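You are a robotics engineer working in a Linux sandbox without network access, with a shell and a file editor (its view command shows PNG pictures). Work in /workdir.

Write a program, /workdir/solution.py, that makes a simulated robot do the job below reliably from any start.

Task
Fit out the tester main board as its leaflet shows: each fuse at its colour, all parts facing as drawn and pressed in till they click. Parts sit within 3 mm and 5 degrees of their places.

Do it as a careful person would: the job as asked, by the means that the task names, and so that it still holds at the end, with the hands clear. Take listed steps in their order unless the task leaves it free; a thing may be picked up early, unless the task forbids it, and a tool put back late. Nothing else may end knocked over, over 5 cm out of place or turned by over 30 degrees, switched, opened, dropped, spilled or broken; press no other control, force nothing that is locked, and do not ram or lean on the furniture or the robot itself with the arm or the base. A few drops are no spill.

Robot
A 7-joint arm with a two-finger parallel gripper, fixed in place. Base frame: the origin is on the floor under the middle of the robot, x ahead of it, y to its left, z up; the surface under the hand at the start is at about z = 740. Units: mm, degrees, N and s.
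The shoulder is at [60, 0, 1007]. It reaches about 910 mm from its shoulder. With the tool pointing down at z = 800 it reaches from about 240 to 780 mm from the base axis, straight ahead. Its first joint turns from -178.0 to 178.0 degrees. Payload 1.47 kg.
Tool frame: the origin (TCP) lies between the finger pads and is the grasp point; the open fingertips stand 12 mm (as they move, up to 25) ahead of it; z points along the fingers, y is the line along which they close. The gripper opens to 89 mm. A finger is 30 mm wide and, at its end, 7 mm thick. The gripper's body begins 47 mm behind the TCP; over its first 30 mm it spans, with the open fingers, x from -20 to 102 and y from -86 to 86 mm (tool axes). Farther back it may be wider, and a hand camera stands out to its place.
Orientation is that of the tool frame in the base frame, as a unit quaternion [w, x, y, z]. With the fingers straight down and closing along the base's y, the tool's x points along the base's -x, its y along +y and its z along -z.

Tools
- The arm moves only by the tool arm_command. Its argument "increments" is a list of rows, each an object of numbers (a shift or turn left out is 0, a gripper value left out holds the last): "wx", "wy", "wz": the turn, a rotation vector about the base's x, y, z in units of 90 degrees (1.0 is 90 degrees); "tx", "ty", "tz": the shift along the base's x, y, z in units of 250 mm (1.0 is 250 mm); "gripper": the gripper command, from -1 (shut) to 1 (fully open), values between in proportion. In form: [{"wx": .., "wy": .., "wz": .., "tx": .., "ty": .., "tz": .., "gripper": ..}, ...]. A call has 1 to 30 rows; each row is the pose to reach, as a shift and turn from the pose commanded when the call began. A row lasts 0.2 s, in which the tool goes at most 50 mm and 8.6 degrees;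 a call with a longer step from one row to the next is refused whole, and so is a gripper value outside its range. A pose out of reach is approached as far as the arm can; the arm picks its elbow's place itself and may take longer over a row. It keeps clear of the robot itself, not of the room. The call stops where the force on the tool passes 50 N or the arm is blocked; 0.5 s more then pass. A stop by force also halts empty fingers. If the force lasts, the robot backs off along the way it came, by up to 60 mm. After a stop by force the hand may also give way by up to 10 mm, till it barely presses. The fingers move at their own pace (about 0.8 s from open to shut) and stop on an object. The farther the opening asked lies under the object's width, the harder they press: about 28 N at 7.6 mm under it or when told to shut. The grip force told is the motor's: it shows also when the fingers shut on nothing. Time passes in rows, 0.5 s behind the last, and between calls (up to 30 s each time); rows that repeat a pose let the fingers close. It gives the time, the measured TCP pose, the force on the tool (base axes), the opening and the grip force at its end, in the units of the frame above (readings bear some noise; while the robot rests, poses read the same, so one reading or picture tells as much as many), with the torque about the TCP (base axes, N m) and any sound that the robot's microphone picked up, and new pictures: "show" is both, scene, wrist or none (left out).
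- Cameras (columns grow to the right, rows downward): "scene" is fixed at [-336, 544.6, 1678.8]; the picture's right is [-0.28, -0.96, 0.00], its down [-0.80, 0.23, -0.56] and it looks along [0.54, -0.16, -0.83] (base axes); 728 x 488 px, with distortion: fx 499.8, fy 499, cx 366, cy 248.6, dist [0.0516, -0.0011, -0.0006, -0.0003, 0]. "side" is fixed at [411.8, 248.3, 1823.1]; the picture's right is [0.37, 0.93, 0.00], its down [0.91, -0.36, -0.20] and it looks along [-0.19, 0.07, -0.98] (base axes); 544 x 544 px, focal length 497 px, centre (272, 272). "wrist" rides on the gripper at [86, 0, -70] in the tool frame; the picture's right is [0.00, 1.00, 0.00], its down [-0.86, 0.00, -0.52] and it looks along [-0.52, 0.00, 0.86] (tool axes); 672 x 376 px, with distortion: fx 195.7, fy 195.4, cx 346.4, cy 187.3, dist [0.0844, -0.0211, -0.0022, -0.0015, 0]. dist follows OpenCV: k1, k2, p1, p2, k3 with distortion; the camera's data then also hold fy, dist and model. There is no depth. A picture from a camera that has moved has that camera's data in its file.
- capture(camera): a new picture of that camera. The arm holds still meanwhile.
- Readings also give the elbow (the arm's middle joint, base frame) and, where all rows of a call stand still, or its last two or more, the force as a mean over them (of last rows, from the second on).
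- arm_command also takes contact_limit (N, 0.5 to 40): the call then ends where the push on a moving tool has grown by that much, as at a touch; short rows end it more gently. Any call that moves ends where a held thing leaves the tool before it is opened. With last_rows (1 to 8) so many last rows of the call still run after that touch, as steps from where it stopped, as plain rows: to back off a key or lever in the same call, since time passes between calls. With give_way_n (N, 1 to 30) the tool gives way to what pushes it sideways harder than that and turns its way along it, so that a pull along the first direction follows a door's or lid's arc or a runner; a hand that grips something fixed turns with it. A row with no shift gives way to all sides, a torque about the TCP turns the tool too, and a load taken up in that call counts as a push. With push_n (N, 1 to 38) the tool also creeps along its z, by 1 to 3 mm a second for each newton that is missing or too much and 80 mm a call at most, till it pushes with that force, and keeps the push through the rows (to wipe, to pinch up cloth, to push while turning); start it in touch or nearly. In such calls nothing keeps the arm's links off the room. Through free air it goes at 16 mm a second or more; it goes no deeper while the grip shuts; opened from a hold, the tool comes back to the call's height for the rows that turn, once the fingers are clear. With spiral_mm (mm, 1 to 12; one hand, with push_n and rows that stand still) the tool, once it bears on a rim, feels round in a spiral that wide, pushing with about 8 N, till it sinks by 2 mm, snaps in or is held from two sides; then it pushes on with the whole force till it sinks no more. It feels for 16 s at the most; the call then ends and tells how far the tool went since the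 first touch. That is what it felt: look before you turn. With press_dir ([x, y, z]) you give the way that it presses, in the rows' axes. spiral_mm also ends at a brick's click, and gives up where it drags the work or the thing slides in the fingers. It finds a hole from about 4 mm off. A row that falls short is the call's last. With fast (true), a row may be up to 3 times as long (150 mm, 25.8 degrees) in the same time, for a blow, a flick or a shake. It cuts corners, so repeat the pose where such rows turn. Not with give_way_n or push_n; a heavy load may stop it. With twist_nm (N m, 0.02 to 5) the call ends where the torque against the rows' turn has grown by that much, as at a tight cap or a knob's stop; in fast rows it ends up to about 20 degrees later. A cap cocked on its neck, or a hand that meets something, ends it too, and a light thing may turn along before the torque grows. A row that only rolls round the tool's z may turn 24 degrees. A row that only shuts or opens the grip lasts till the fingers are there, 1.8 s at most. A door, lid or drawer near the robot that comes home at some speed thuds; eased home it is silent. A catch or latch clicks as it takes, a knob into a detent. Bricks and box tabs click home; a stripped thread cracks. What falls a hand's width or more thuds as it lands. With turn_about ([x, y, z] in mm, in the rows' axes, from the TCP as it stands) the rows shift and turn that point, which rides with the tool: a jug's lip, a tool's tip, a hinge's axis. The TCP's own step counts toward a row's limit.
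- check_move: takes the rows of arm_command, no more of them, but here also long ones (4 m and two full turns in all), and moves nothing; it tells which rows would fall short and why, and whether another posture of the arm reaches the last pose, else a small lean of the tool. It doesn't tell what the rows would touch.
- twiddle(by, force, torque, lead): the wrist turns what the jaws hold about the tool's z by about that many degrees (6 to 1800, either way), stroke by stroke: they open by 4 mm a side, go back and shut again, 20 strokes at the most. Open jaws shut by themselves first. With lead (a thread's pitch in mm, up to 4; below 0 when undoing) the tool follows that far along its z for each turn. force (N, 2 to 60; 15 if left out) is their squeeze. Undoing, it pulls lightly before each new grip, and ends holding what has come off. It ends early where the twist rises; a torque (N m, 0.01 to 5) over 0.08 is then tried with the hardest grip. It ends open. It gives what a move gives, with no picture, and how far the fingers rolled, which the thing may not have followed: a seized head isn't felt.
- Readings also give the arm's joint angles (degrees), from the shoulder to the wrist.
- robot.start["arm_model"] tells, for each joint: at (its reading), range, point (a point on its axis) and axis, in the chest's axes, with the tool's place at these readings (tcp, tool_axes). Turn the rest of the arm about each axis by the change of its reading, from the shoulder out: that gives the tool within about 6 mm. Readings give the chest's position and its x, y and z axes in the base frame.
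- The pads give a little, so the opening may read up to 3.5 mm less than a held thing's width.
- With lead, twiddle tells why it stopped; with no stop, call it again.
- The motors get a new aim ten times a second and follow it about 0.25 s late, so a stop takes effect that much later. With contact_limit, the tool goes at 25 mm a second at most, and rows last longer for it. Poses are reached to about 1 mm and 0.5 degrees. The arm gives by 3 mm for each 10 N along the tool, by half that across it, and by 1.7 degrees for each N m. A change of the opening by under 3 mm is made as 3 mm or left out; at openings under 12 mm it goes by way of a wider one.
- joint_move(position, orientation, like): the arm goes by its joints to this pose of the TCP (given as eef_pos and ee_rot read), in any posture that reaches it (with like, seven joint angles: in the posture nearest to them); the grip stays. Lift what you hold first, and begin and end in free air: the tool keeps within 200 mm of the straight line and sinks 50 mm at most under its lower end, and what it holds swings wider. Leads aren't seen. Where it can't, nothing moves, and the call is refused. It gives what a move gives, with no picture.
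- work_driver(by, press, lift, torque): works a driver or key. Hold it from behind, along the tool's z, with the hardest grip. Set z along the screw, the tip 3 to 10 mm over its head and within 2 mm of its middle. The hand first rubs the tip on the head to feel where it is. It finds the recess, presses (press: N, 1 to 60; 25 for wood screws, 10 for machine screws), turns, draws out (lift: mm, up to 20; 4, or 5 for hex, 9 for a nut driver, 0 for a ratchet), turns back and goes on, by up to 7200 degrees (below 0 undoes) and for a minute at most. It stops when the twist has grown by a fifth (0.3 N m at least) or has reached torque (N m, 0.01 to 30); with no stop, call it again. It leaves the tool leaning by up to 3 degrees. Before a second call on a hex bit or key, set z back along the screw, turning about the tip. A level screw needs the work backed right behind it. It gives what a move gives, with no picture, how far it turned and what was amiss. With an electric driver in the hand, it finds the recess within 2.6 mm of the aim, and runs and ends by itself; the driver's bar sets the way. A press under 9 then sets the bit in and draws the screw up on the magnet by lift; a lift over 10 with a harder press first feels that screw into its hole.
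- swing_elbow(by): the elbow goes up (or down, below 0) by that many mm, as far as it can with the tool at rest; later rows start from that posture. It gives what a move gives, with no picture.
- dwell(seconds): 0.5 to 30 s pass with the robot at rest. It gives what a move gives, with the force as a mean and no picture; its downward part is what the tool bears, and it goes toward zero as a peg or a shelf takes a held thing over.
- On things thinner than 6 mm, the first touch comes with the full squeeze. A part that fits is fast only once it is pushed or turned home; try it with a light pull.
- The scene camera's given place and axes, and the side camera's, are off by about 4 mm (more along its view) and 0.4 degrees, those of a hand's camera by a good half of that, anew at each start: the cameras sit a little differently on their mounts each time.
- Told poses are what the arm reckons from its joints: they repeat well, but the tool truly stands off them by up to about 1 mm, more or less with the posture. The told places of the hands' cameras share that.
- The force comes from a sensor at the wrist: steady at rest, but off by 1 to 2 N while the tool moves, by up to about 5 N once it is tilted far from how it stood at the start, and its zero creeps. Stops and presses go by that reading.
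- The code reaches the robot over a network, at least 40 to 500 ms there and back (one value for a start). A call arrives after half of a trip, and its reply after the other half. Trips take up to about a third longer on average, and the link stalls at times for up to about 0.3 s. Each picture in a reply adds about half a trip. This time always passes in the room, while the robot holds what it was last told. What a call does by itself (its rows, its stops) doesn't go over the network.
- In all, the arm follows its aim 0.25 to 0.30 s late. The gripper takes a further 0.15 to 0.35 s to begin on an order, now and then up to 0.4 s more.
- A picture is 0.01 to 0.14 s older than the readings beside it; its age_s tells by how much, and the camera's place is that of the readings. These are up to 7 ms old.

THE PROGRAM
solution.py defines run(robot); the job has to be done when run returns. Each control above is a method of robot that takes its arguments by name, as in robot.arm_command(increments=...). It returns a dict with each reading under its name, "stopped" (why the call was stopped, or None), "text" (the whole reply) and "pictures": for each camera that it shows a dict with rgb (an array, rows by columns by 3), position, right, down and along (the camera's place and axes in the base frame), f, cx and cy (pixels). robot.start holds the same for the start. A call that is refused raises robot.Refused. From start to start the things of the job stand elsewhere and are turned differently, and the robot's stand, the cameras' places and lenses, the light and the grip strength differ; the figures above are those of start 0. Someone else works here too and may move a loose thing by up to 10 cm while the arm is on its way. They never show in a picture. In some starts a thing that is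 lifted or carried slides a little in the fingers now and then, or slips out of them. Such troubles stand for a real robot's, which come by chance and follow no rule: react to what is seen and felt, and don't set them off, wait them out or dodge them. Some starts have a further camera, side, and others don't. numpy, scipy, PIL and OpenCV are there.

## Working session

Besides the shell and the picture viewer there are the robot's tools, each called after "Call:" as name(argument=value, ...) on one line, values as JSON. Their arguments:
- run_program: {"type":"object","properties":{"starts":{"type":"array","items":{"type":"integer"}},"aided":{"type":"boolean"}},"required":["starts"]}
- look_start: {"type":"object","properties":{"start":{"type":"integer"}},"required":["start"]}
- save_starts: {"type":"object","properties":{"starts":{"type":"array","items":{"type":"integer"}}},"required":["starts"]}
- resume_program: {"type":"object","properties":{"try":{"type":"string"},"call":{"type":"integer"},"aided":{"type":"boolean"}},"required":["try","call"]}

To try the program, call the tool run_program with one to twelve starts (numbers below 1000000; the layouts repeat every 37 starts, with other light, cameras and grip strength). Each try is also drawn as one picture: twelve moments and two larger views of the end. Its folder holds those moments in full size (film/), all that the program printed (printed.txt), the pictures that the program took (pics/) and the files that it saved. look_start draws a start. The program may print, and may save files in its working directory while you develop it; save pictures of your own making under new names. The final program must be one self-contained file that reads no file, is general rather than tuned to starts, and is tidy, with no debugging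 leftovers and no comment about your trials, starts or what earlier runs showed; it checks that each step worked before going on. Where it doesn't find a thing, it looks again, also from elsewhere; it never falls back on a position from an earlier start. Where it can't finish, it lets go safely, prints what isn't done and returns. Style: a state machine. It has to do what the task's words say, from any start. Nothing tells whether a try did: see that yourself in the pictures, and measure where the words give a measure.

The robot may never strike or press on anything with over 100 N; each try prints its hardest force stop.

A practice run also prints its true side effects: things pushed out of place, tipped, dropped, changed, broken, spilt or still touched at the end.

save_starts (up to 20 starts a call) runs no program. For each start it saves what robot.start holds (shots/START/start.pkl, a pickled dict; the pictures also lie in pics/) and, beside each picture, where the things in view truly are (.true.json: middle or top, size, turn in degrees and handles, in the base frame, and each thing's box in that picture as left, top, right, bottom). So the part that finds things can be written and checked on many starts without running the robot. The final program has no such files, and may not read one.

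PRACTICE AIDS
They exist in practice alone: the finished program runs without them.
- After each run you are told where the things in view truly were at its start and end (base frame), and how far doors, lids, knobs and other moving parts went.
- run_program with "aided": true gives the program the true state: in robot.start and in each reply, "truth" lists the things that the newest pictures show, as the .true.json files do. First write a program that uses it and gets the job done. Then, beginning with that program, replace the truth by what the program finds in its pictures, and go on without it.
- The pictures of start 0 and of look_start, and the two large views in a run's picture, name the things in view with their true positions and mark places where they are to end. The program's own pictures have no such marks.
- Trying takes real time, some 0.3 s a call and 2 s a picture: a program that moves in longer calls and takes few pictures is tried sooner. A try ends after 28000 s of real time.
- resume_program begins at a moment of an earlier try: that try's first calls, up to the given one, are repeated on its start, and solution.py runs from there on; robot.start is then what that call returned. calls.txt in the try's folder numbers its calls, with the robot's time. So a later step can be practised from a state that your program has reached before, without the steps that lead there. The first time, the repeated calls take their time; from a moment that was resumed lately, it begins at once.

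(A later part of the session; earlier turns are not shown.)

```bash
cd /workdir && cat src/50_plan.py
```

```text
# ---------------------------------------------------------------- planning

GRASP = np.dtype([("pose", float, (4, 4)), ("attitude", int), ("span", int), ("width", float),
                  ("hold", float), ("opening", int), ("score", float)])


@lru_cache(None)
def grasps_of(shape):
    """Ways to hold a shape by two opposite sides.

    Each has the tool's pose in the shape's frame, a number for its attitude, the shape's greatest
    span between the fingers, the width gripped, and the side of a square as large as the contact.
    """
    found = []
    for axis in range(3):
        cells = grid(*[[0] if a == axis else np.arange(shape.bounds[0, a] + 0.4, shape.bounds[1, a], 1.5) for a in range(3)])
        inside = np.delete((cells[:, None] > shape.low - 0.4) & (cells[:, None] < shape.high + 0.4), axis, 2).all(2)
        cells, inside = cells[inside.any(1)], inside[inside.any(1)]
        top, bottom = np.where(inside, shape.high[:, axis], -99).max(1), np.where(inside, shape.low[:, axis], 99).min(1)
        for angle in np.arange(0, 360, 7.5):
            across = np.eye(3)[axis]
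            along = about(across, angle) @ np.roll(across, 1)
            side = np.cross(across, along)
            u, v = cells @ side, cells @ along
            offset, tip = grid(np.arange(-18, 19, 3.0), np.r_[5:16:0.75, 16:31:1.5]).T
            middle, tip = offset + u[cells[:, 2] >= 0].mean(), tip + v.min()
            margin = np.minimum(15.5 - abs(u - middle[:, None]), tip[:, None] - v)
            high, low = np.where(margin > -1.5, top, -99).max(1), np.where(margin > -1.5, bottom, 99).min(1)
            snug = np.exp(np.minimum((top - bottom) - (high - low)[:, None], 0) / 2)
            hold = 1.5 * np.sqrt((snug * np.clip(margin / 1.5 + 0.2, 0, 1) * (cells[:, 2] >= 0)).sum(1))
            places = (np.outer(middle, side) + np.outer(tip - finger_tip(np.clip(high - low, 0, 88)), along)
                      + np.outer(high + low, across) / 2)
            for sign in (1, -1):
                rows = np.zeros(len(hold), GRASP)
                rows["pose"] = pose(np.transpose([sign * side, sign * across, along]), places)
                rows["attitude"], rows["span"], rows["width"], rows["hold"] = len(found), round(shape.size[axis]), high - low, hold
                rows["score"] = 5 * np.minimum(hold / 18, 1) ** 0.5 - abs(offset) / 25 - (tip - v.min()) / 60 - (0, 0.7, 2)[axis]
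                found.append(rows[hold > 4.5])
    return np.concatenate(found)


def room(relief, tools, spans, openings):
    """A score for the room that the hand has at each pose; minus infinity where it does not fit."""
    scores = np.full(len(tools), -np.inf)
    upright = (tools[:, 2, 2] < -0.34) & (abs(tools[:, 2, 1]) < 0.75)
    for width, opening in set(zip(spans[upright], openings[upright])):
        fingers, body = finger_points(width, opening), body_points(opening)
        each = np.flatnonzero(upright & (spans == width) & (openings == opening))
        tight = relief.gap(tools[each], fingers, Relief.TIGHT)
        slanted = np.flatnonzero(abs(tools[each, 2, 1]) > 0.08)
        for back in (8, 16, 25):
            on_the_way = relief.gap(backed(tools[each[slanted]], back), fingers, Relief.TIGHT)
            tight[slanted] = np.minimum(tight[slanted], on_the_way)
        each, tight = each[tight > 0], tight[tight > 0]
        clearance = relief.gap(tools[each], body, Relief.ROOMY)
        each, tight, clearance = (values[clearance > 4] for values in (each, tight, clearance))
        scores[each] = (np.minimum(tight, 2.5) / 6 + np.minimum(clearance, 16) / 12
                        + 1.5 * (relief.gap(tools[each], fingers, Relief.SNUG) > 0)
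                        + 0.5 * (relief.gap(tools[each], fingers, Relief.ROOMY) > 0)
                        - 3.5 * (1.1 + tools[each, 2, 2]) ** 2 - 4 * tools[each, 2, 1] ** 2 - 3.7)
    return scores


def best_of_each(groups, scores, count):
    """The numbers of the best member of each group, the best first."""
    order = np.argsort(-scores)[:np.isfinite(scores).sum()]
    return order[np.sort(np.unique(groups[order], return_index=True)[1])][:count]


def resting(shape, down):
    """The pose of a shape on the table over the origin, with one of its directions pointing down."""
    T = pose(swing(np.array(down), -Z)) @ pose(p=-shape.middle)
    return lifted(T, TABLE - shape.lowest(T))


def on_bare_table(T, grasps, play):
    return grasps["score"] + room(Relief([]), T @ grasps["pose"], grasps["span"], grasps["span"] + play)


@lru_cache(None)
def sequels(shape, down):
    """The best grasps on a resting shape among those that come from near its top."""
    grasps = grasps_of(shape)
    scores = on_bare_table(resting(shape, down), grasps, 14) - 5 * grasps["pose"][:, 2, 2]
    return grasps[best_of_each(grasps["attitude"], scores, 4)]


class Plan:
    """To take a part with a grasp and bring it to a goal, which is a seat or a place on the table."""

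    def __init__(self, part, grasp, goal, seat, postures, score=0):
        self.part, self.grasp, self.goal, self.seat, self.score = part, grasp.copy(), goal, seat, score
        self.pick_posture, self.place_posture = postures


class Planner:
    """Finds ways to move one part; one that is in the way has to leave its place."""
    RELEASE = 8

    def __init__(self, arm, scene, part, in_the_way=False):
        self.arm, self.scene, self.part, self.shape, self.in_the_way = arm, scene, part, part.shape, in_the_way
        self.relief = arm.relief(scene.bodies(part))
        self.picks, self.postures = np.zeros(0, GRASP), {}

    def handiness(self, tools, spans, openings):
        """The room for the hand at some poses, less a rough cost of stretching or folding the arm."""
        reach = norm(tools[:, :3, 3] - 250 * tools[:, :3, 2] - self.arm.model.shoulder, axis=1)
        return room(self.relief, tools, spans, openings) - (np.maximum(abs(reach - 470) - 180, 0) / 70) ** 2

    def skewed(self, grasps, skew):
        """Grasps turned about the vertical, which take the part by its edges."""
        grasps["pose"] = inv(self.part.pose) @ nudged(self.part.pose, (0, 0, 0, 0, 0, skew), self.shape.middle) @ grasps["pose"]
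        across = inv(grasps["pose"])[:, 1] @ np.c_[self.shape.corners.reshape(-1, 3), np.ones(8 * len(self.shape.low))].T
        grasps["span"], grasps["width"] = np.minimum(4 * np.ceil(abs(across).max(1) / 2), 74), np.nan
        return grasps

    def find_picks(self, skew=0):
        """Lists the grasps that the arm can take on the part where it lies, and a posture for each attitude."""
        grasps = grasps_of(self.shape).copy()
        if skew:
            grasps = self.skewed(grasps[grasps["hold"] > 7], skew)
        tools, fits = self.part.pose @ grasps["pose"], np.full(len(grasps), -np.inf)
        for play, cost in ((14, 0), (8, 0.6), (4, 1.6)):
            tight = np.flatnonzero(fits < -1.2 - cost)
            score = self.handiness(tools[tight], grasps["span"][tight], grasps["span"][tight] + play) - cost
            better = tight[score > fits[tight]]
            fits[better], grasps["opening"][better] = score[score > fits[tight]], grasps["span"][better] + play
        grasps["score"] += fits
        for failed in self.part.failed_grasps:
            grasps["score"] -= 2 * np.exp(-(angle_between(tools, failed) / 25) ** 2)
        leaders = best_of_each(grasps["attitude"], grasps["score"], 90)
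        cost = np.full(grasps["attitude"].max() + 1, np.inf)
        if len(leaders):
            q, strain = self.arm.postures(tools[leaders], self.relief)
            cost[grasps["attitude"][leaders]] = strain.min(1)
            self.postures = dict(zip(grasps["attitude"][leaders], q[np.arange(len(q)), strain.argmin(1)]))
        grasps["score"] -= cost[grasps["attitude"]]
        self.picks = grasps[np.isfinite(grasps["score"])]
        return self

    def holding(self, plan):
        """Leaves only the grasp that the hand has on the part."""
        self.picks, self.postures = np.array([plan.grasp]), {plan.grasp["attitude"]: plan.pick_posture}
        return self

    def best(self, grasps, goals, scores, groups, seat=None):
        """The best plan among pairs of a grasp and a goal, once the room and the reach there count."""
        tools = goals @ grasps["pose"]
        scores = scores + self.handiness(tools, grasps["span"], grasps["span"] + self.RELEASE)
        leaders = best_of_each(groups, scores, 36)
        if len(leaders):
            q, strain = self.arm.postures(tools[leaders], self.relief)
            first = np.array([self.postures[attitude] for attitude in grasps["attitude"][leaders]])
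            total = scores[leaders, None] - strain - (abs(q - first[:, None]).max(2) / 250) ** 2
            i, j = np.unravel_index(total.argmax(), total.shape)
            if np.isfinite(total[i, j]):
                return Plan(self.part, grasps[leaders[i]], goals[leaders[i]], seat, (first[i], q[i, j]), total[i, j])

    def insertion(self, seat):
        """A plan that takes the part straight to a seat."""
        firm = self.picks[(self.picks["hold"] > 5.5) & (self.picks["score"] > self.picks["score"].max() - 6)]
        turns = [np.eye(4), HALF_TURN][:1 + self.part.kind.reversible]
        grasps, flip = np.tile(firm, len(turns)), np.repeat(np.arange(len(turns)), len(firm))
        scores = grasps["score"] + np.minimum(grasps["hold"] - 10, 0) / 4
        return self.best(grasps, (seat @ turns)[flip], scores, 2 * grasps["attitude"] + flip, seat)

    def spots(self):
        """Places on the bare table, well apart, and a score for each."""
        free = cv2.distanceTransform((self.relief.height[0] < TABLE + 1).astype(np.uint8), cv2.DIST_L2, 5)
        places = grid(np.arange(-375, 361, 5), np.arange(-145, 181, 5))
        clear, way = free[tuple((places - Relief.CORNER).astype(int).T)], norm(places - self.part.middle[:2], axis=1)
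        reach = norm(places - self.arm.model.shoulder[:2], axis=1)
        brink = np.minimum(places[:, 1] - BENCH.bounds[0, 1], BENCH.bounds[1, 0] - places[:, 0])
        scores = (np.minimum(clear - 40, 0) / 12 + np.minimum(brink - 60, 0) / 25 - way / 700
                  - (np.maximum(abs(reach - 470) - 120, 0) / 120) ** 2 - 3 * (self.in_the_way & (way < 70)))
        scores[(clear < self.shape.size.max() / 2 + 6) | (places[:, 1] > 50) & (abs(places[:, 0]) < 280)] = -np.inf
        chosen = []
        while len(chosen) < 7 and np.isfinite(scores.max()):
            chosen.append((places[scores.argmax()], scores.max()))
            scores[norm(places - chosen[-1][0], axis=1) < 70] = -np.inf
        return chosen

    def parking(self, downs, cost=0):
        """A plan that sets the part down, handy to take up again, with one of some directions pointing down."""
        options, spots = [], self.spots()
        for down in map(tuple, downs):
            rest, again = resting(self.shape, down), sequels(self.shape, down)
            picks = best_of_each(self.picks["attitude"], on_bare_table(rest, self.picks, self.RELEASE), 8)
            goals = [(pose(about(Z, yaw), (*place, 0)) @ rest, worth) for place, worth in spots for yaw in range(0, 360, 30)]
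            if len(picks) and goals:
                tools = np.concatenate([goal @ again["pose"] for goal, _ in goals])
                spans = np.tile(again["span"], len(goals))
                later = self.handiness(tools, spans, spans + 14).reshape(len(goals), -1).max(1)
                later = np.maximum(later - max(later.max(), -3), -5)
                options += [(i, goal, worth + bonus) for i in picks for (goal, worth), bonus in zip(goals, later)]
        if options:
            each, goals, worth = map(np.array, zip(*options))
            lottery = 0.6 * np.random.default_rng(self.part.moves).random(len(each))
            return self.best(self.picks[each], goals, self.picks["score"][each] + worth + lottery - cost, np.arange(len(each)))

    def shifting(self, cost=0):
        """A plan that sets the part down elsewhere, the same way up."""
        return self.parking([-self.part.pose[2, :3]], cost)

    def turns_left(self, down):
        """How often a part that rests with a direction pointing down has to be set down anew."""
        return 1.0 * (abs(down[..., 1]) < 0.7) if self.part.kind.reversible else np.round(down[..., 2] + 1)

    def idling(self):
        """The cost of a move that turns the part no nearer to its seat."""
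        return 0 if self.in_the_way else 3 + 1.5 * self.part.moves

    def plan(self, seats):
        """The best plan with the listed grasps, counting each further handling against it; None if there is none."""
        if not len(self.picks):
            return None
        plans, now = [], self.turns_left(-self.part.pose[2, :3])
        for plan in filter(None, map(self.insertion, seats)):
            plans.append(plan)
            if plan.score > 1.5:
                return plan
        rests = self.shape.rests[abs(self.shape.rests).max(1) > 0.97]
        turns = self.turns_left(rests) + 0.25 * (abs(rests[:, 0]) > 0.5)
        for left in np.unique(turns):
            cost = 1.5 + 2.5 * (left - np.clip(now - 1, 0, left)) + (left >= now) * self.idling()
            if all(plan.score < self.picks["score"].max() - cost for plan in plans):
                plans += filter(None, [self.parking(rests[turns == left], cost)])
        return best_plan(plans)

    def fetching(self):
        """The best plan that takes the part askew, to set it down where it is handier."""
        return best_plan(self.find_picks(skew).shifting(6 + self.idling()) for skew in (-40, -20, 20, 40))


def best_plan(plans):
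    return max(filter(None, plans), key=lambda plan: plan.score, default=None)
```

```bash
cd /workdir && cat src/34_parts.py; cat src/22_models.py
```

```text
# ---------------------------------------------------------------- finding the parts

FACES = turn([0 * X, 90 * X, -90 * X, 180 * X, 90 * Y, -90 * Y])
QUARTER_TURNS = (about(Z, np.arange(4) * 90)[:, None] @ FACES).reshape(-1, 3, 3)


class Fit:
    """A pose of a shape and how well it explains some pictures.

    `colours` and `edges` tell how well each match; `lead` is its score's lead over other ways to lie.
    """

    def __init__(self, shape, patches, T, moves, reaches=(3, 2, 2)):
        self.pose, self.edges = align_edges(shape, patches, T, moves, reaches)
        (evidence,), (self.area,) = evidence_for(shape, patches, self.pose[None], 1.2)
        self.colours = evidence / (self.area + 50)
        self.score, self.lead = evidence + 2.5 * self.edges * shape.typical_area, 0

    @property
    def quality(self):
        return self.colours + 2.5 * self.edges


def evidence_for(shape, patches, poses, step):
    """The evidence for poses, less a penalty for reaching into the fixtures, and the area shown."""
    score, area = np.sum([patch.match(shape, poses, step) for patch in patches], axis=0) / len(patches)
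    under = TABLE - 1 - shape.lowest(poses)
    inside = -2 - ground().gap(poses, shape.core, Relief.TIGHT)
    return score - 60 * np.maximum(np.maximum(under, inside), 0), area


def improve(shape, patches, poses, moves, step=2.5, rounds=6):
    return climb(lambda tries: evidence_for(shape, patches, tries, step)[0], poses, moves, shape.middle, rounds)


def distinct(poses, scores, count, angle):
    """The best poses that differ from one another."""
    chosen = []
    for i in np.argsort(-scores)[:600]:
        if len(chosen) < count and np.all((angle_between(poses[chosen], poses[i]) > angle)
                                          | (norm(poses[chosen, :3, 3] - poses[i, :3, 3], axis=1) > 9)):
            chosen.append(i)
    return poses[chosen]


def at_rest(shape, T):
    """The nearest pose in which the shape rests on a level top, and the moves that keep it so."""
    downs = shape.rests @ T[:3, :3].T
    T = nudged(T, np.r_[0, 0, 0, rotvec(swing(downs[downs[:, 2].argmin()], -Z))], shape.middle)
    gap = shape.lowest(T) - TABLE
    return (lifted(T, -gap), SLIDE) if gap < 5 else (T, LEVEL)


def judge(kind, patches, poses):
    """The best fit near some poses: as they are, turned back to front, or laid to rest."""
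    shape = kind.shape
    if not kind.reversible:
        poses = np.concatenate([poses, poses @ HALF_TURN])
    poses = distinct(*improve(shape, patches, poses, 1.3 * FREE), 4, 15)
    fits = [Fit(shape, patches, T, FREE) for T in poses]
    for T, moves in [at_rest(shape, fit.pose) for fit in fits]:
        fits.append(Fit(shape, patches, improve(shape, patches, T[None], moves)[0][0], moves))
        fits[-1].score *= 1.03
    best = max(fits, key=lambda fit: fit.score)
    best.lead = best.score - max([0] + [fit.score for fit in fits if kind.turned(fit.pose, best.pose) > 30])
    return best


def search(kind, patches, point):
    """The best fit of a kind of part near a point, however it may lie; None if nothing comes close."""
    shape, rng = kind.shape, np.random.default_rng(1)
    body = shape.corners[0].mean(0)
    level = (about(Z, np.arange(0, 360, 12))[:, None] @ FACES).reshape(-1, 3, 3)
    R = np.concatenate([np.tile(level, (6, 1, 1)), Rotation.random(2000, random_state=1).as_matrix()])
    poses = pose(R, point + rng.normal(size=(len(R), 3)) * 3.5 - R @ body)
    poses = distinct(poses, evidence_for(shape, patches[:4], poses, 4.5)[0], 40, 25)
    poses, scores = improve(shape, patches[:4], poses, 4 * FREE, 4.5, 7)
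    if scores.max() < 200:
        return None
    rolled = poses[scores.argmax()] @ pose(QUARTER_TURNS, shape.middle - QUARTER_TURNS @ shape.middle)
    poses = np.concatenate([distinct(poses, scores, 8, 25), rolled])
    return judge(kind, patches, distinct(*improve(shape, patches, poses, 2.5 * FREE, 3.5), 4, 25))


def fit_in_hand(kind, view, bodies, expected, tool):
    """The fit of a held part where it is expected, unless it is clearly back to front or has slid.

    One view tells little along its line of sight, so the part is not moved that way without need.
    """
    shape, (x, y, z) = kind.shape, tool[:3, :3].T
    middle = apply(expected, shape.middle[None])[0]
    patches = [view.patch(middle, 42, 2).against(bodies)]
    across = np.c_[[np.cross(y, unit(middle - view.eye)), 0.2 * y], np.zeros((2, 3))]
    along_pads = np.c_[[x, 0.2 * y, z, 0 * y], np.outer((0, 0, 0, 3), y)]
    still, reversed_fit = (Fit(shape, patches, T, across) for T in (expected, expected @ HALF_TURN))
    seeds = distinct(*improve(shape, patches, np.array([expected] * 4), 3 * along_pads, 2.5, 8), 2, 8)
    rivals = [Fit(shape, patches, T, along_pads) for T in seeds] + [reversed_fit]
    return max([still] + [fit for fit in rivals if fit.score > still.score + (0.3 if fit is reversed_fit else 0.7) * shape.typical_area], key=lambda fit: fit.score)


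class Part:
    """A part on the bench: where it lies, the views taken since it got there, its seat once it is in."""

    def __init__(self, kind, fit, views):
        self.kind, self.shape, self.fit, self.pose, self.views = kind, kind.shape, fit, fit.pose, list(views)
        self.seat, self.moves, self.failed_grasps, self.examined = None, 0, [], False

    @property
    def doubtful(self):
        return not self.examined and (self.fit.lead < 250 or self.fit.quality < 1.3 * self.kind.believable)

    @property
    def middle(self):
        return apply(self.pose, self.shape.middle[None])[0]


class Scene:
    """What is known to stand on the bench."""

    def __init__(self):
        self.foams, self.parts = [(shape, pose(p=place)) for shape, place in FOAMS], []

    def bodies(self, *without):
        return FIXTURES + self.foams + [(part.shape, part.pose) for part in self.parts if part not in without]

    def loose(self):
        return [part for part in self.parts if part.seat is None]

    def free_seats(self, kind):
        return [seat for seat in kind.seats if not any(part.seat is seat for part in self.parts)]

    def open_seats(self, part):
        """The free seats for a part on which no other part lies."""
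        others = Relief([(other.shape, other.pose) for other in self.loose() if other is not part])
        return [seat for seat in self.free_seats(part.kind) if others.gap(seat, part.shape.skin(4.5)[0], Relief.SNUG) > 0]

    def missing(self, kind):
        return len(kind.seats) - sum(part.kind is kind for part in self.parts)

    def patches(self, views, point, without=None):
        """Cut-outs round a point from the nearest views that show it, each from another side."""
        chosen = []
        for view in nearest_views(views, point, 12):
            if len(chosen) < 6 and all(unit(view.eye - point) @ unit(other.eye - point) < 0.99 for other in chosen):
                chosen.append(view)
        return [view.patch(point, 42, 1.5).against(self.bodies(without)) for view in chosen]

    def refit(self, part):
        patches = self.patches(part.views, part.middle, part)
        if patches:
            part.fit = judge(part.kind, patches, part.pose[None])
            part.pose = part.fit.pose

    def votes(self, views, points, paints):
        """How far the views agree that each point has each paint, where nothing known has it."""
        total, count = np.zeros((len(points), len(paints))), np.ones((len(points), 1))
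        for view in views:
            spot, shown = view.spots(points)
            if shown.any():
                depth, gain = view.evidence(self.bodies(), paints)
                gain = cv2.GaussianBlur(np.maximum(gain, 0), (0, 0), 2).reshape(gain.shape)
                shown &= view.local(points)[:, 2] < depth[spot]
                weight = (shown * (200 / norm(points - view.eye, axis=1)) ** 2)[:, None]
                total, count = total + weight * np.sqrt(gain[spot] / 3), count + weight
        return total / count

    def wanted(self, kind):
        """Whether parts of a kind are missing, not counting those that fit badly."""
        sure = [part for part in self.parts if part.kind is kind and part.fit.quality > 1.4 * kind.believable]
        return self.missing(kind) > 0 or len(sure) < len(kind.seats)

    def discover(self, views, low=(-400, -195), high=(405, 215)):
        """Adds the missing parts that the views show between two corners of the bench."""
        kinds, known = [kind for kind in KINDS if self.missing(kind) > 0], len(self.parts)
        paints = sorted({kind.paint for kind in KINDS})
        points = grid(np.arange(low[0], high[0], 5), np.arange(low[1], high[1], 5), np.arange(TABLE + 4, 46, 5))
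        votes, searches = self.votes(views, points, paints), 0
        surroundings = Relief([(SURROUNDINGS, np.eye(4))])
        while searches < 50:
            votes[:, [not any(self.wanted(kind) for kind in kinds if kind.paint == paint) for paint in paints]] = 0
            i, j = np.unravel_index(votes.argmax(), votes.shape)
            if votes[i, j] < 0.27:
                break
            likely = [kind for kind in kinds if votes[i, paints.index(kind.paint)] > 0.6 * votes[i, j]]
            votes[norm(points - points[i], axis=1) < 16, j] = 0
            patches = self.patches(views, points[i])
            if not patches or np.median([patch.central(paints[j]) for patch in patches]) < 0.5:
                continue
            searches += 1
            fits = [(search(kind, patches, points[i]), kind) for kind in likely]
            fit, kind = max(fits, key=lambda found: found[0].score if found[0] else 0)
            if fit and fit.quality > kind.believable:
                part = Part(kind, fit, views)
                if surroundings.gap(pose(p=part.middle * (1, 1, 0)), TABLE * Z[None], Relief.TIGHT) >= 0:
                    self.parts.append(part)
                near = abs(apply(inv(fit.pose), points) - kind.shape.middle) - kind.shape.size / 2
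                votes[near.max(1) < 4] = 0
                votes[near.max(1) < 14, j] *= 0.6
        for part in self.parts[known:]:
            self.refit(part)
        for part in sorted(self.parts[known:], key=lambda part: part.fit.quality):
            if self.missing(part.kind) < 0 or part.fit.quality < part.kind.believable:
                self.parts.remove(part)

    def start_over(self, views):
        """Finds the foams and all loose parts anew."""
        self.foams = [(shape, slide_to_fit(views, shape, T, 14)) for shape, T in self.foams]
        self.parts = [part for part in self.parts if part.seat is not None]
        self.discover(views)

    def revise(self, views, point):
        """Refits or drops the loose parts near a point, and finds those that have come there."""
        for part in self.loose():
            if norm((part.middle - point)[:2]) < 60 and len(self.patches(views, part.middle, part)) > 1:
                part.views = views + [view for view in part.views if self.shows(part, views)]
                self.refit(part)
                if part.fit.quality < 1.3 * part.kind.believable:
                    self.parts.remove(part)
        known = len(self.parts)
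        self.discover(views, np.maximum(point[:2] - 130, (-400, -195)), np.minimum(point[:2] + 130, (405, 215)))
        for part in self.parts[known:] + [part for part in self.parts if norm((part.middle - point)[:2]) < 30]:
            part.examined = norm((part.middle - point)[:2]) < 60

    def shows(self, part, views):
        """Whether some views show a part just where it is thought to be."""
        fit = Fit(part.shape, self.patches(views, part.middle, part), part.pose, FREE)
        return fit.quality > part.kind.believable and norm((fit.pose - part.pose)[:3, 3]) < 2

    def confirm(self, part, view):
        """Whether one view shows a part about where it is thought to be; if so, corrects its place."""
        patches = self.patches([view], part.middle, part)
        if not patches:
            return False
        slid = improve(part.shape, patches, part.pose[None], 2 * SLIDE)[0][0]
        fits = [Fit(part.shape, patches, T, SLIDE) for T in (part.pose, slid)]
        fit = fits[int(fits[1].score > 1.1 * fits[0].score)]
        if fit.quality > part.kind.believable:
            part.pose, part.views = fit.pose, part.views + [view]
        return fit.quality > part.kind.believable

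    def put(self, part, T):
        """Notes that a part has been moved; it then comes first in the list."""
        part.pose, part.views, part.failed_grasps, part.examined = T, [], [], True
        self.parts.insert(0, self.parts.pop(self.parts.index(part)))

    def in_seat(self, part, views):
        patches = self.patches(views, part.middle, part)
        fit, reversed_fit = (Fit(part.shape, patches, T, FREE) for T in (part.pose, part.pose @ HALF_TURN))
        return fit.quality > 0.6 * part.kind.believable and reversed_fit.score < 1.2 * fit.score

# ---------------------------------------------------------------- the bench and its parts

TABLE = -14.0
HALF_TURN = pose(about(Z, 180))
COLUMNS = (-108, -52, 4, 60)
MODULE_ROW, RELAY_ROW, FUSE_ROW, TERMINAL_ROW, LABEL_ROW = 58, 19, -20, -59, -36.8
MODULE_SEAT, RELAY_SEAT, FUSE_SEAT, TERMINAL_SEAT = 8.5, 10.75, 14.7, 10
CONTROLLER_SEAT = (111, 10, 8.6)
FUSE_COLOURS = ("green", "red", "yellow", "orange")


def socket(paint, x, y, size, top, slots):
    """A socket with dark slots, which are given as (x, y, width, depth) from its middle."""
    return [box(paint, span(x, size[0]), span(y, size[1]), (0, top))] + [
        box("black", span(x + dx, width), span(y + dy, depth), (top, top + 0.05), paint == "white")
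        for dx, dy, width, depth in slots]


def board_shape():
    boxes = [box("laminate", span(0, 279), span(0, 167.4), (-1.6, 0)),
             box("metal", span(0, 284), span(0, 174), (TABLE, -10), False),
             box("metal", span(0, 322), span(0, 20), (TABLE, -10), False)]
    for x, colour in zip(COLUMNS, FUSE_COLOURS):
        boxes += socket("black", x, MODULE_ROW, (30, 24), MODULE_SEAT, [])
        boxes += socket("white", x, RELAY_ROW, (30.4, 24.4), RELAY_SEAT, [(0, -6, 20, 2), (0, 6, 12, 2)])
        boxes += socket("black", x, FUSE_ROW, (32, 12), FUSE_SEAT, [])
        boxes += socket("green", x, TERMINAL_ROW, (33, 12.4), TERMINAL_SEAT, [(0, 0, 28, 7)])
        boxes += [box("white", span(x, 34.8), span(LABEL_ROW, 14.8), (0, 0.05)),
                  box(colour, span(x, 32), span(LABEL_ROW, 12), (0, 0.1), False)]
    x, y, top = CONTROLLER_SEAT
    return Shape(*boxes, *socket("black", x, y, (22.3, 48), top, []))


BOARD = board_shape()
BENCH = Shape(box("table", (-900, 400), (-185, 260), (TABLE - 20, TABLE)))
LEAFLET = Shape(box("anything", span(0, 420), (0, 1), (-5, 297)))
LEAFLET_POSE = pose(about(X, -29.8), (0, 109.5, TABLE + 5))
FOAMS = ((Shape(box("pink", span(0, 116), span(0, 239), (TABLE, TABLE + 20))), (-255, -23.5, 0)),
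         (Shape(box("pink", span(0, 116), span(0, 183), (TABLE, TABLE + 20))), (255, 4.5, 0)))
FIXTURES = [(BENCH, np.eye(4)), (BOARD, np.eye(4)), (LEAFLET, LEAFLET_POSE)]
SURROUNDINGS = Shape(box("anything", (-560, 680), (260, 320), (TABLE, 900)),
                     box("anything", (412, 680), (-480, 260), (TABLE, -4)),
                     box("anything", (440, 680), (-480, 5), (TABLE, 35)),
                     box("anything", (-560, -400), (-135, 12), (TABLE, 0)),
                     box("anything", (-560, -460), (50, 260), (TABLE, 90)),
                     box("anything", (-460, -415), (140, 175), (TABLE, -5)))

MODULE = Shape(
    box("purple", span(0, 32), span(0, 23.7), (2.5, 4.1)),
    box("fins", span(0, 29.9), (-11.4, 2.7), (4.1, 7.3), False),
    *[box("fins", span(4.07 * (i - 3.5), 1.5), (-11.5, 2.8), (4.1, 21)) for i in range(8)],
    box("gaps", span(0, 28), (-11, 2.3), (7.3, 20.5), False),
    *[box("black", span(x, 6.2), span(7.3, 6.2), (4.1, 15), False) for x in (-8, 8)],
    *[box("metal", span(x, 5.4), span(7.3, 5.4), (15, 15.1), False) for x in (-8, 8)],
    *[box("black", span(0, width), span(y, 2.5), (0, 2.5), False) for y, width in ((-8, 21), (8, 13))],
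    *[box("gold", span(0, width), span(y, 0.6), (-7, 0), False) for y, width in ((-8, 20), (8, 12))])
RELAY = Shape(
    box("blue", span(0, 27.4), span(0, 21.4), (4, 33.5)),
    box("black", span(0, 27.8), span(0, 21.8), (0, 4)),
    box("lettering", span(0, 21.4), (1.7, 6.8), (33.5, 33.55), False),
    box("lettering", span(0, 21), (-5.2, -1.7), (33.5, 33.55), False),
    *[box("gold", span(x, 4.8), span(y, 1.2), (-8.1, 0))
      for x, y in ((-6.5, -6), (0, -6), (6.5, -6), (-3.25, 6), (3.25, 6))])
TERMINAL = Shape(
    box("green", span(0, 30.6), span(0, 14.4), (0, 19.6)),
    box("green", span(0, 27.2), span(0, 5), (-8.2, 0)),
    *[box("hole", span(7.6 * (i - 1.5), 4.8), (-7.25, -7.2), (6.7, 13.3)) for i in range(4)],
    *[box("screw", span(7.6 * (i - 1.5), 4), span(0.7, 4), (19.6, 19.65), False) for i in range(4)])
CONTROLLER = Shape(
    box("maroon", span(0, 26), span(0, 52), (2.5, 4.1)),
    box("metal", span(0, 23.6), (-10.8, 24.9), (4.1, 11.9)),
    box("white", span(0, 20), (-4.9, 19.3), (11.9, 11.95)),
    box("metal", span(0, 8.6), (-26.6, -19.5), (4.1, 7.2)),
    *[box("black", span(x, 2.5), span(0, 40), (0, 2.5), False) for x in (-8.4, 8.4)],
    *[box("gold", span(x, 0.6), span(0, length), (-7, 0), False) for x, length in ((-8.4, 28), (8.4, 38))])


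def fuse_shape(colour):
    return Shape(box(colour, span(0, 29), span(0, 6.5), (0, 18.3)),
                 box(colour, span(0, 29), span(0, 8.6), (18.3, 21.3)),
                 *[box("metal", span(x, 8.2), span(0, 1), (-12.6, 0)) for x in (-8, 8)])


class Kind:
    """A sort of part: its shape, the poses that it is to end in, the least quality of a true fit."""

    def __init__(self, name, shape, seats, believable, reversible=False):
        self.name, self.shape, self.believable, self.reversible = name, shape, believable, reversible
        self.paint, self.seats = shape.paint[0], [pose(p=seat) for seat in seats]

    def turned(self, A, B):
        """The angle between two poses of such a part."""
        return min(angle_between(A, B), angle_between(A @ HALF_TURN, B) if self.reversible else 180)


STEPS = (
    [Kind("load module", MODULE, [(x, MODULE_ROW, MODULE_SEAT) for x in COLUMNS], 1.45)],
    [Kind("relay", RELAY, [(x, RELAY_ROW, RELAY_SEAT) for x in COLUMNS], 2.2)],
    [Kind(f"{colour} fuse", fuse_shape(colour), [(x, FUSE_ROW, FUSE_SEAT)], 2.0, True)
     for x, colour in zip(COLUMNS, FUSE_COLOURS)],
    [Kind("terminal block", TERMINAL, [(x, TERMINAL_ROW, TERMINAL_SEAT) for x in COLUMNS], 2.2)],
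    [Kind("controller", CONTROLLER, [CONTROLLER_SEAT], 1.6)])
KINDS = [kind for step in STEPS for kind in step]
```

```bash
cd /workdir && cat dev/hook.py dev/build.py dev/lg.py dev/rp.py dev/ed.py dev/inh.py; ls runs | tail -30; ls runs/014_start2
```

```text
# ================= DEV HOOK
import pickle as _pk, time as _tm, traceback as _tb
_L=open('log.txt','a',buffering=1); _E=[]; _n=[0]
def _log(*a): print(*[str([float(f'{v:.1f}') if abs(v)<30 else int(round(v)) for v in x.ravel()]).replace(' ','').replace('.0,',',').replace('.0]',']') if isinstance(x,np.ndarray) else (f'{x:.2f}' if isinstance(x,(float,np.floating)) else x) for x in a],file=_L)
def _dev(A,B): return np.r_[(A-B)[:3,3],rotvec(A[:3,:3]@B[:3,:3].T)]
def _desc(p):
    g=p.grasp; a=p.part.pose@g['pose']; b=p.goal@g['pose']; lean=lambda T:f"{np.degrees(np.arccos(min(1,-T[2,2])))*np.sign(T[2,0]+1e-6):.0f}"
    return f"{p.part.kind.name} {p.part.middle.round().astype(int).tolist()} up{p.part.pose[2,:3].round(1).tolist()} ".replace(', ',',')+f"{'SKEW ' if np.isnan(g['width']) else ''}{'xyz'[abs(g['pose'][:3,1]).argmax()]} h{g['hold']:.0f} +{g['opening']-g['span']} {lean(a)}>{lean(b)} s{p.score:.1f} "+(f'IN {p.seat[0,3]:.0f}' if p.seat is not None else f"park{p.goal[:2,3].round().astype(int).tolist()} up{p.goal[2,:3].round().astype(int).tolist()}".replace(' ',''))
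def _snap(tag,**k):
    j=_J[0]; _E.append(dict(tag=tag,n=_n[0],parts=[(KINDS.index(p.kind),p.pose.copy(),p.seat is not None) for p in j.scene.parts],foams=[T for _,T in j.scene.foams],bench=j.arm.bench,mount=j.arm.mount,gain=j.arm.gain,tool=j.arm.tool,joints=j.arm.joints,width=j.arm.width,
        part=j.scene.parts.index(j.plan.part) if j.plan and j.plan.part in j.scene.parts else None,grasp=j.plan and j.plan.grasp.copy(),goal=j.plan and j.plan.goal,**k)); _pk.dump(_E[-1],_P); _P.flush()
_P=open('events.pkl','ab'); _J=[]
def _wrap(o,name,after=None,before=None):
    f=getattr(o,name) if not isinstance(o,dict) else o[name]
    def g(*a,**k):
        pre=before(*a,**k) if before else None
        t=_tm.process_time(); r=f(*a,**k)
        if after: after(r,pre,_tm.process_time()-t,*a,**k)
        return r
    g.__name__=name
    o.__setitem__(name,g) if isinstance(o,dict) else setattr(o,name,g)
def _looked(v,pre,t,arm,**k): _n[0]+=1; v.n=_n[0]; _snap('look',camera=v.camera,hidden=k.get('fingers_hidden',True))
_wrap(Arm,'look',_looked); _wrap(Job,'__init__',before=lambda j,r:_J.append(j))
_wrap(Job,'next_plan',lambda p,pre,t,j,due:(_log(f"[{j.arm.reply['time']:.0f}s] PLAN",p and _desc(p),f'cpu{t:.0f}',*( ['q',p.part.fit.quality,'l',int(p.part.fit.lead)] if p and not p.part.moves else [])),_snap('plan')))
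def _parts(ps):
    for p in ps: _log('   ',p.kind.name,p.middle,p.pose[2,:3],'q',p.fit.quality,'l',int(p.fit.lead))
_wrap(Scene,'start_over',lambda r,pre,t,s,v:(_log('SURVEY',len(v),'parts',len(s.parts),f'cpu{t:.0f}','missing',[k.name for k in KINDS if s.missing(k)],'mount',_dev(_J[0].arm.mount,np.eye(4))),_snap('survey')))
def _rev(r,pre,t,s,v,pt):
    _log('  EXAMINE',pt,[x.n for x in v],f'cpu{t:.0f}','dropped',[(p.kind.name,p.middle.round().tolist(),round(p.fit.quality,1)) for p in pre if p not in s.parts])
    for p in s.parts:
        if p not in pre or pre[p] is not p.pose: _log('   ','new' if p not in pre else _dev(p.pose,pre[p]),p.kind.name,p.middle,p.pose[2,:3],'q',p.fit.quality,'l',int(p.fit.lead))
    _snap('revise',point=pt)
_wrap(Scene,'revise',_rev,lambda s,v,pt:{p:p.pose for p in s.parts})
_F=[]; _wrap(Fit,'__init__',lambda r,pre,t,f,*a,**k:(_F.append(f),_F.__delitem__(slice(0,-8))))
_wrap(Scene,'confirm',lambda r,pre,t,s,p,v:_log('  confirm',v.n,r,_dev(p.pose,pre)[[0,1,5]],'q',np.array([f.quality for f in _F[-2:]]),'a',int(_F[-1].area)),lambda s,p,v:p.pose)
def _inh(f,pre,t,kind,v,bodies,exp,moves):
    T=_J[0].arm.tool; _log('  inhand',v.n,_dev(inv(T)@f.pose@pose(p=kind.shape.middle),inv(T)@exp@pose(p=kind.shape.middle)),'c',f.colours,'e',f.edges,'a',int(f.area),'w',_J[0].arm.width,np.array([(x.score-_F[-1].score*0)/kind.shape.typical_area for x in _F])); _snap('inhand',expected=exp,fit=f.pose)
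_wrap(globals(),'fit_in_hand',_inh,lambda *a:_F.clear())
def _ease(r,pre,t,a,goal,force,*k):
    if r>1.5 and not (force==3 and 2.5<r<5.5): _log('  ease left',r,(a.tool-goal)[:3,3],'F',np.array(a.reply['contact_force']),(a.reply['stopped'] or '')[:45])
_wrap(Arm,'ease_to',_ease)
def _push(r,pre,t,a,*x):
    j=_J[0]; home=j.offset@j.plan.goal@j.plan.grasp['pose']; _log('  push' if x else '  SPIRAL',r,'off',j.offset[:2,3],'from',(pre[0]-home)[:3,3],'to',_dev(a.tool,home),f"{a.reply['time']-pre[1]:.0f}s",[l[-22:] for l in a.reply['text'].split('\n') if 'since' in l or 'heard' in l],(a.reply['stopped'] or '')[17:50])
for _m in ('push_down','feel_in'): _wrap(Arm,_m,_push,lambda a,*x:(a.tool,a.reply['time']))
def _cmd(r,pre,t,a,*x,**k):
    s=a.reply['stopped']; h=[l for l in a.reply['text'].split('\n') if l.startswith('heard')]
    if 'push_n' not in k and (h and h!=['heard: snap'] or s and 'as much as was asked' not in s): _log('  !!',s and s[:100],h,a.tool[:3,3],'w',a.width,'F',np.array(a.reply['contact_force']),a.joints.round())
_wrap(Arm,'command',_cmd)
def _sw(r,pre,t,a,g,q):
    if not r or abs(a.joints-q).max()>15 or 'heard' in a.reply['text']: _log('  swing',r,q.round(),a.joints.round(),[l for l in a.reply['text'].split('\n') if l.startswith('heard')])
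_wrap(Arm,'swing_to',_sw)
_wrap(Trouble,'__init__',before=lambda e,m:_log('  TROUBLE',m,_J[0].arm.tool[:3,3],'w',_J[0].arm.width,(_J[0].arm.reply.get('stopped') or '')[:90],_J[0].arm.joints.round()))
def _car(j):
    p=j.plan
    if getattr(j,'_seen',None) is not p and _E[-1]['tag']!='plan' and not any(e['tag']=='plan' for e in _E[-2:]): _log('  replan','BACK' if p is j.way_back else _desc(p))
    if not np.isnan(p.grasp['width']) and abs(j.arm.width-p.grasp['width'])>1.2: _log('  width',j.arm.width,p.grasp['width'])
_wrap(Job,'carry',before=_car)
_wrap(Scene,'in_seat',lambda r,pre,t,s,p,v:_log('  seat',r,p.kind.name,_dev(_F[-2].pose,p.pose),'q',_F[-2].quality,'rev',_F[-1].score/_F[-2].score))
_run=run
def run(robot):
    try: _run(robot)
    except Exception: _log(_tb.format_exc()); raise
    finally: _log('END',_J[0].arm.reply['time'],'pictures',_n[0],'cpu',_tm.process_time(),'troubles',_J[0].troubles)
import glob,sys,os
os.chdir('/workdir')
s=''.join(open(f).read() for f in sorted(glob.glob('src/*.py'))).rstrip()+'\n'
open('dev/sol.py','w').write(s)
if '-f' in sys.argv: open('solution.py','w').write(s)
if '-d' in sys.argv: open('solution.py','w').write(s+open('dev/hook.py').read()+(sys.argv[-1] if sys.argv[-1]!='-d' else '')+'\n')
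import sys,glob,re
"""condensed log: drops the lines of steps that went as planned"""
for d in sys.argv[1:]:
  for f in sorted(glob.glob(f'/workdir/runs/{d}*/log.txt')):
    print('=====',f.split('/')[-2]); groups=[[]]
    for l in open(f):
        if 'PLAN' in l or l.startswith(('END','SURVEY')): groups.append([])
        groups[-1].append(l.rstrip())
    ok=0
    for g in groups:
        keep=[]
        for l in g[1:] if g and 'PLAN' in g[0] else g:
            s=l.split()
            if s[0]=='confirm' and s[2]=='True' and max(map(abs,eval(s[3])))<2.5: continue
            if s[0]=='inhand' and max(map(abs,eval(s[2])))<1.5 and float(s[4])+2.5*float(s[6])>2: continue
            if s[0]=='push' and s[1]=='True': continue
            if s[0]=='seat' and s[1]=='True': continue
            if s[0]=='swing' and s[1]=='True' and 'heard' not in l: continue
            keep.append(l.replace('np.float64','').replace('stopped in row','stop').replace(': the force on the tool chang',''))
        if keep:
            if ok: print(f'({ok} fine)'); ok=0
            print('\n'.join(x[:175] for x in ([g[0]] if 'PLAN' in g[0] else [])+keep))
        else: ok+=bool(g)
from det import *
from PIL import Image
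class Run:
    def __init__(s,d):
        s.d=glob.glob(f'/workdir/runs/{d}*')[0]; s.E=[]; f=open(s.d+'/events.pkl','rb')
        while True:
            try: s.E.append(pickle.load(f))
            except Exception: break
        s.files=[f for f in sorted(glob.glob(s.d+'/pics/*_wrist.png'),key=lambda f:int(f.split('/')[-1].split('_')[0])) if not f.endswith('/000_wrist.png')]
        s.looks={e['n']:e for e in s.E if e['tag']=='look'}; s.first=next((e for e in s.E if e['tag']=='survey'),None)
    def view(s,n):
        e=s.looks[n]; f=s.files[n-1]; p=json.load(open(f[:-3]+'json')); p['rgb']=np.array(Image.open(f).convert('RGB'))
        c=e if e['gain'] is not None else s.first
        v=View.of(p,inv(c['bench'])); v.camera=v.camera@c['mount']; v.hide_hand(e['width'] if e['hidden'] else None,inv(LENS@c['mount'])); balance(v,c['gain']); v.n=n; return v
    def scene(s,e):
        sc=Scene(); sc.foams=[(S,T) for (S,_),T in zip(FOAMS,e['foams'])]; sc.parts=[mkpart(KINDS[k],T) for k,T,_ in e['parts']]
        for p,(k,T,seated) in zip(sc.parts,e['parts']):
            if seated: p.seat=min(p.kind.seats,key=lambda S:norm((S-T)[:3,3]))
        return sc,(None if e['part'] is None else sc.parts[e['part']])
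    def inhand(s,n):
        e=next(e for e in s.E if e['tag']=='inhand' and e['n']==n); sc,p=s.scene(e); v=s.view(n)
        return e,p,v,sc.bodies(p)+[(finger_shape(round(e['width'])),e['tool'])]
def show(p,k=2): return cv2.resize((255*(p.rgb.clip(0,255)/255)**.75).astype(np.uint8),None,fx=k,fy=k,interpolation=cv2.INTER_CUBIC)
if __name__=='__main__':
    r=Run(sys.argv[2]); ims=[]
    for n in map(int,sys.argv[3:]):
        if sys.argv[1]=='h':
            e,p,v,b=r.inhand(n); q=v.patch(apply(e['expected'],p.shape.middle[None])[0],32,3).against(b)
            ims+=[show(q,1),overlay(q,p.shape,e['expected'],1),overlay(q,p.shape,e['fit'],1)]
        elif sys.argv[1]=='p':
            e=r.looks[n]; sc,p=r.scene(e); q=r.view(n).patch(p.middle,48,2).against(sc.bodies(p)); ims+=[show(q,1),overlay(q,p.shape,p.pose,1)]
        else: ims.append(show(r.view(n),1))
    sheet(ims,2 if sys.argv[1]=='f' else 6,'/tmp/a.png')
import os; os.chdir('/workdir')
def sub(f,a,b,n=1):
    f=f if '/' in f else next('src/'+x for x in os.listdir('src') if x.startswith(f)); s=open(f).read(); assert a in s,(f,a); open(f,'w').write(s.replace(a,b,n))
def block(f,start,end,new):
    f=f if '/' in f else next('src/'+x for x in os.listdir('src') if x.startswith(f)); s=open(f).read(); a=s.index(start); b=s.index(end,a+1) if end else len(s); open(f,'w').write(s[:a]+new+s[b:])
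from rp import *
import sol
F=[]; f0=Fit.__init__
def f1(s,*a,**k): f0(s,*a,**k); F.append(s)
Fit.__init__=f1
dev=lambda A,B:np.r_[(A-B)[:3,3],rotvec(A[:3,:3]@B[:3,:3].T)]
for d in sys.argv[1:]:
  r=Run(d)
  for e in r.E:
    if e['tag']=='inhand':
        e,p,v,b=r.inhand(e['n']); F.clear(); f=fit_in_hand(p.kind,v,b,e['expected'],e['tool']); M=pose(p=p.shape.middle); T=inv(e['tool'])
        print(e['n'],p.kind.name[-6:],'q%.1f'%f.quality,dev(T@f.pose@M,T@e['expected']@M)[[0,2,4]].round(1),(np.array([x.score-F[0].score for x in F[1:]])/p.shape.typical_area).round(1), '' if f is F[0] else '<<<')
002_start1
004_start0
005_start0
006_start8
007_start11
008_start0
009_start0
010_start0
011_start0
011_start1
011_start10
011_start12
011_start13
011_start2
011_start20
011_start21
011_start24
011_start4
011_start6
011_start9
012_start0
013_start0
013_start13
013_start2
014_start1
014_start10
014_start13
014_start2
calls.txt
events.pkl
film
film.png
log.txt
pics
printed.txt
solution.py
```

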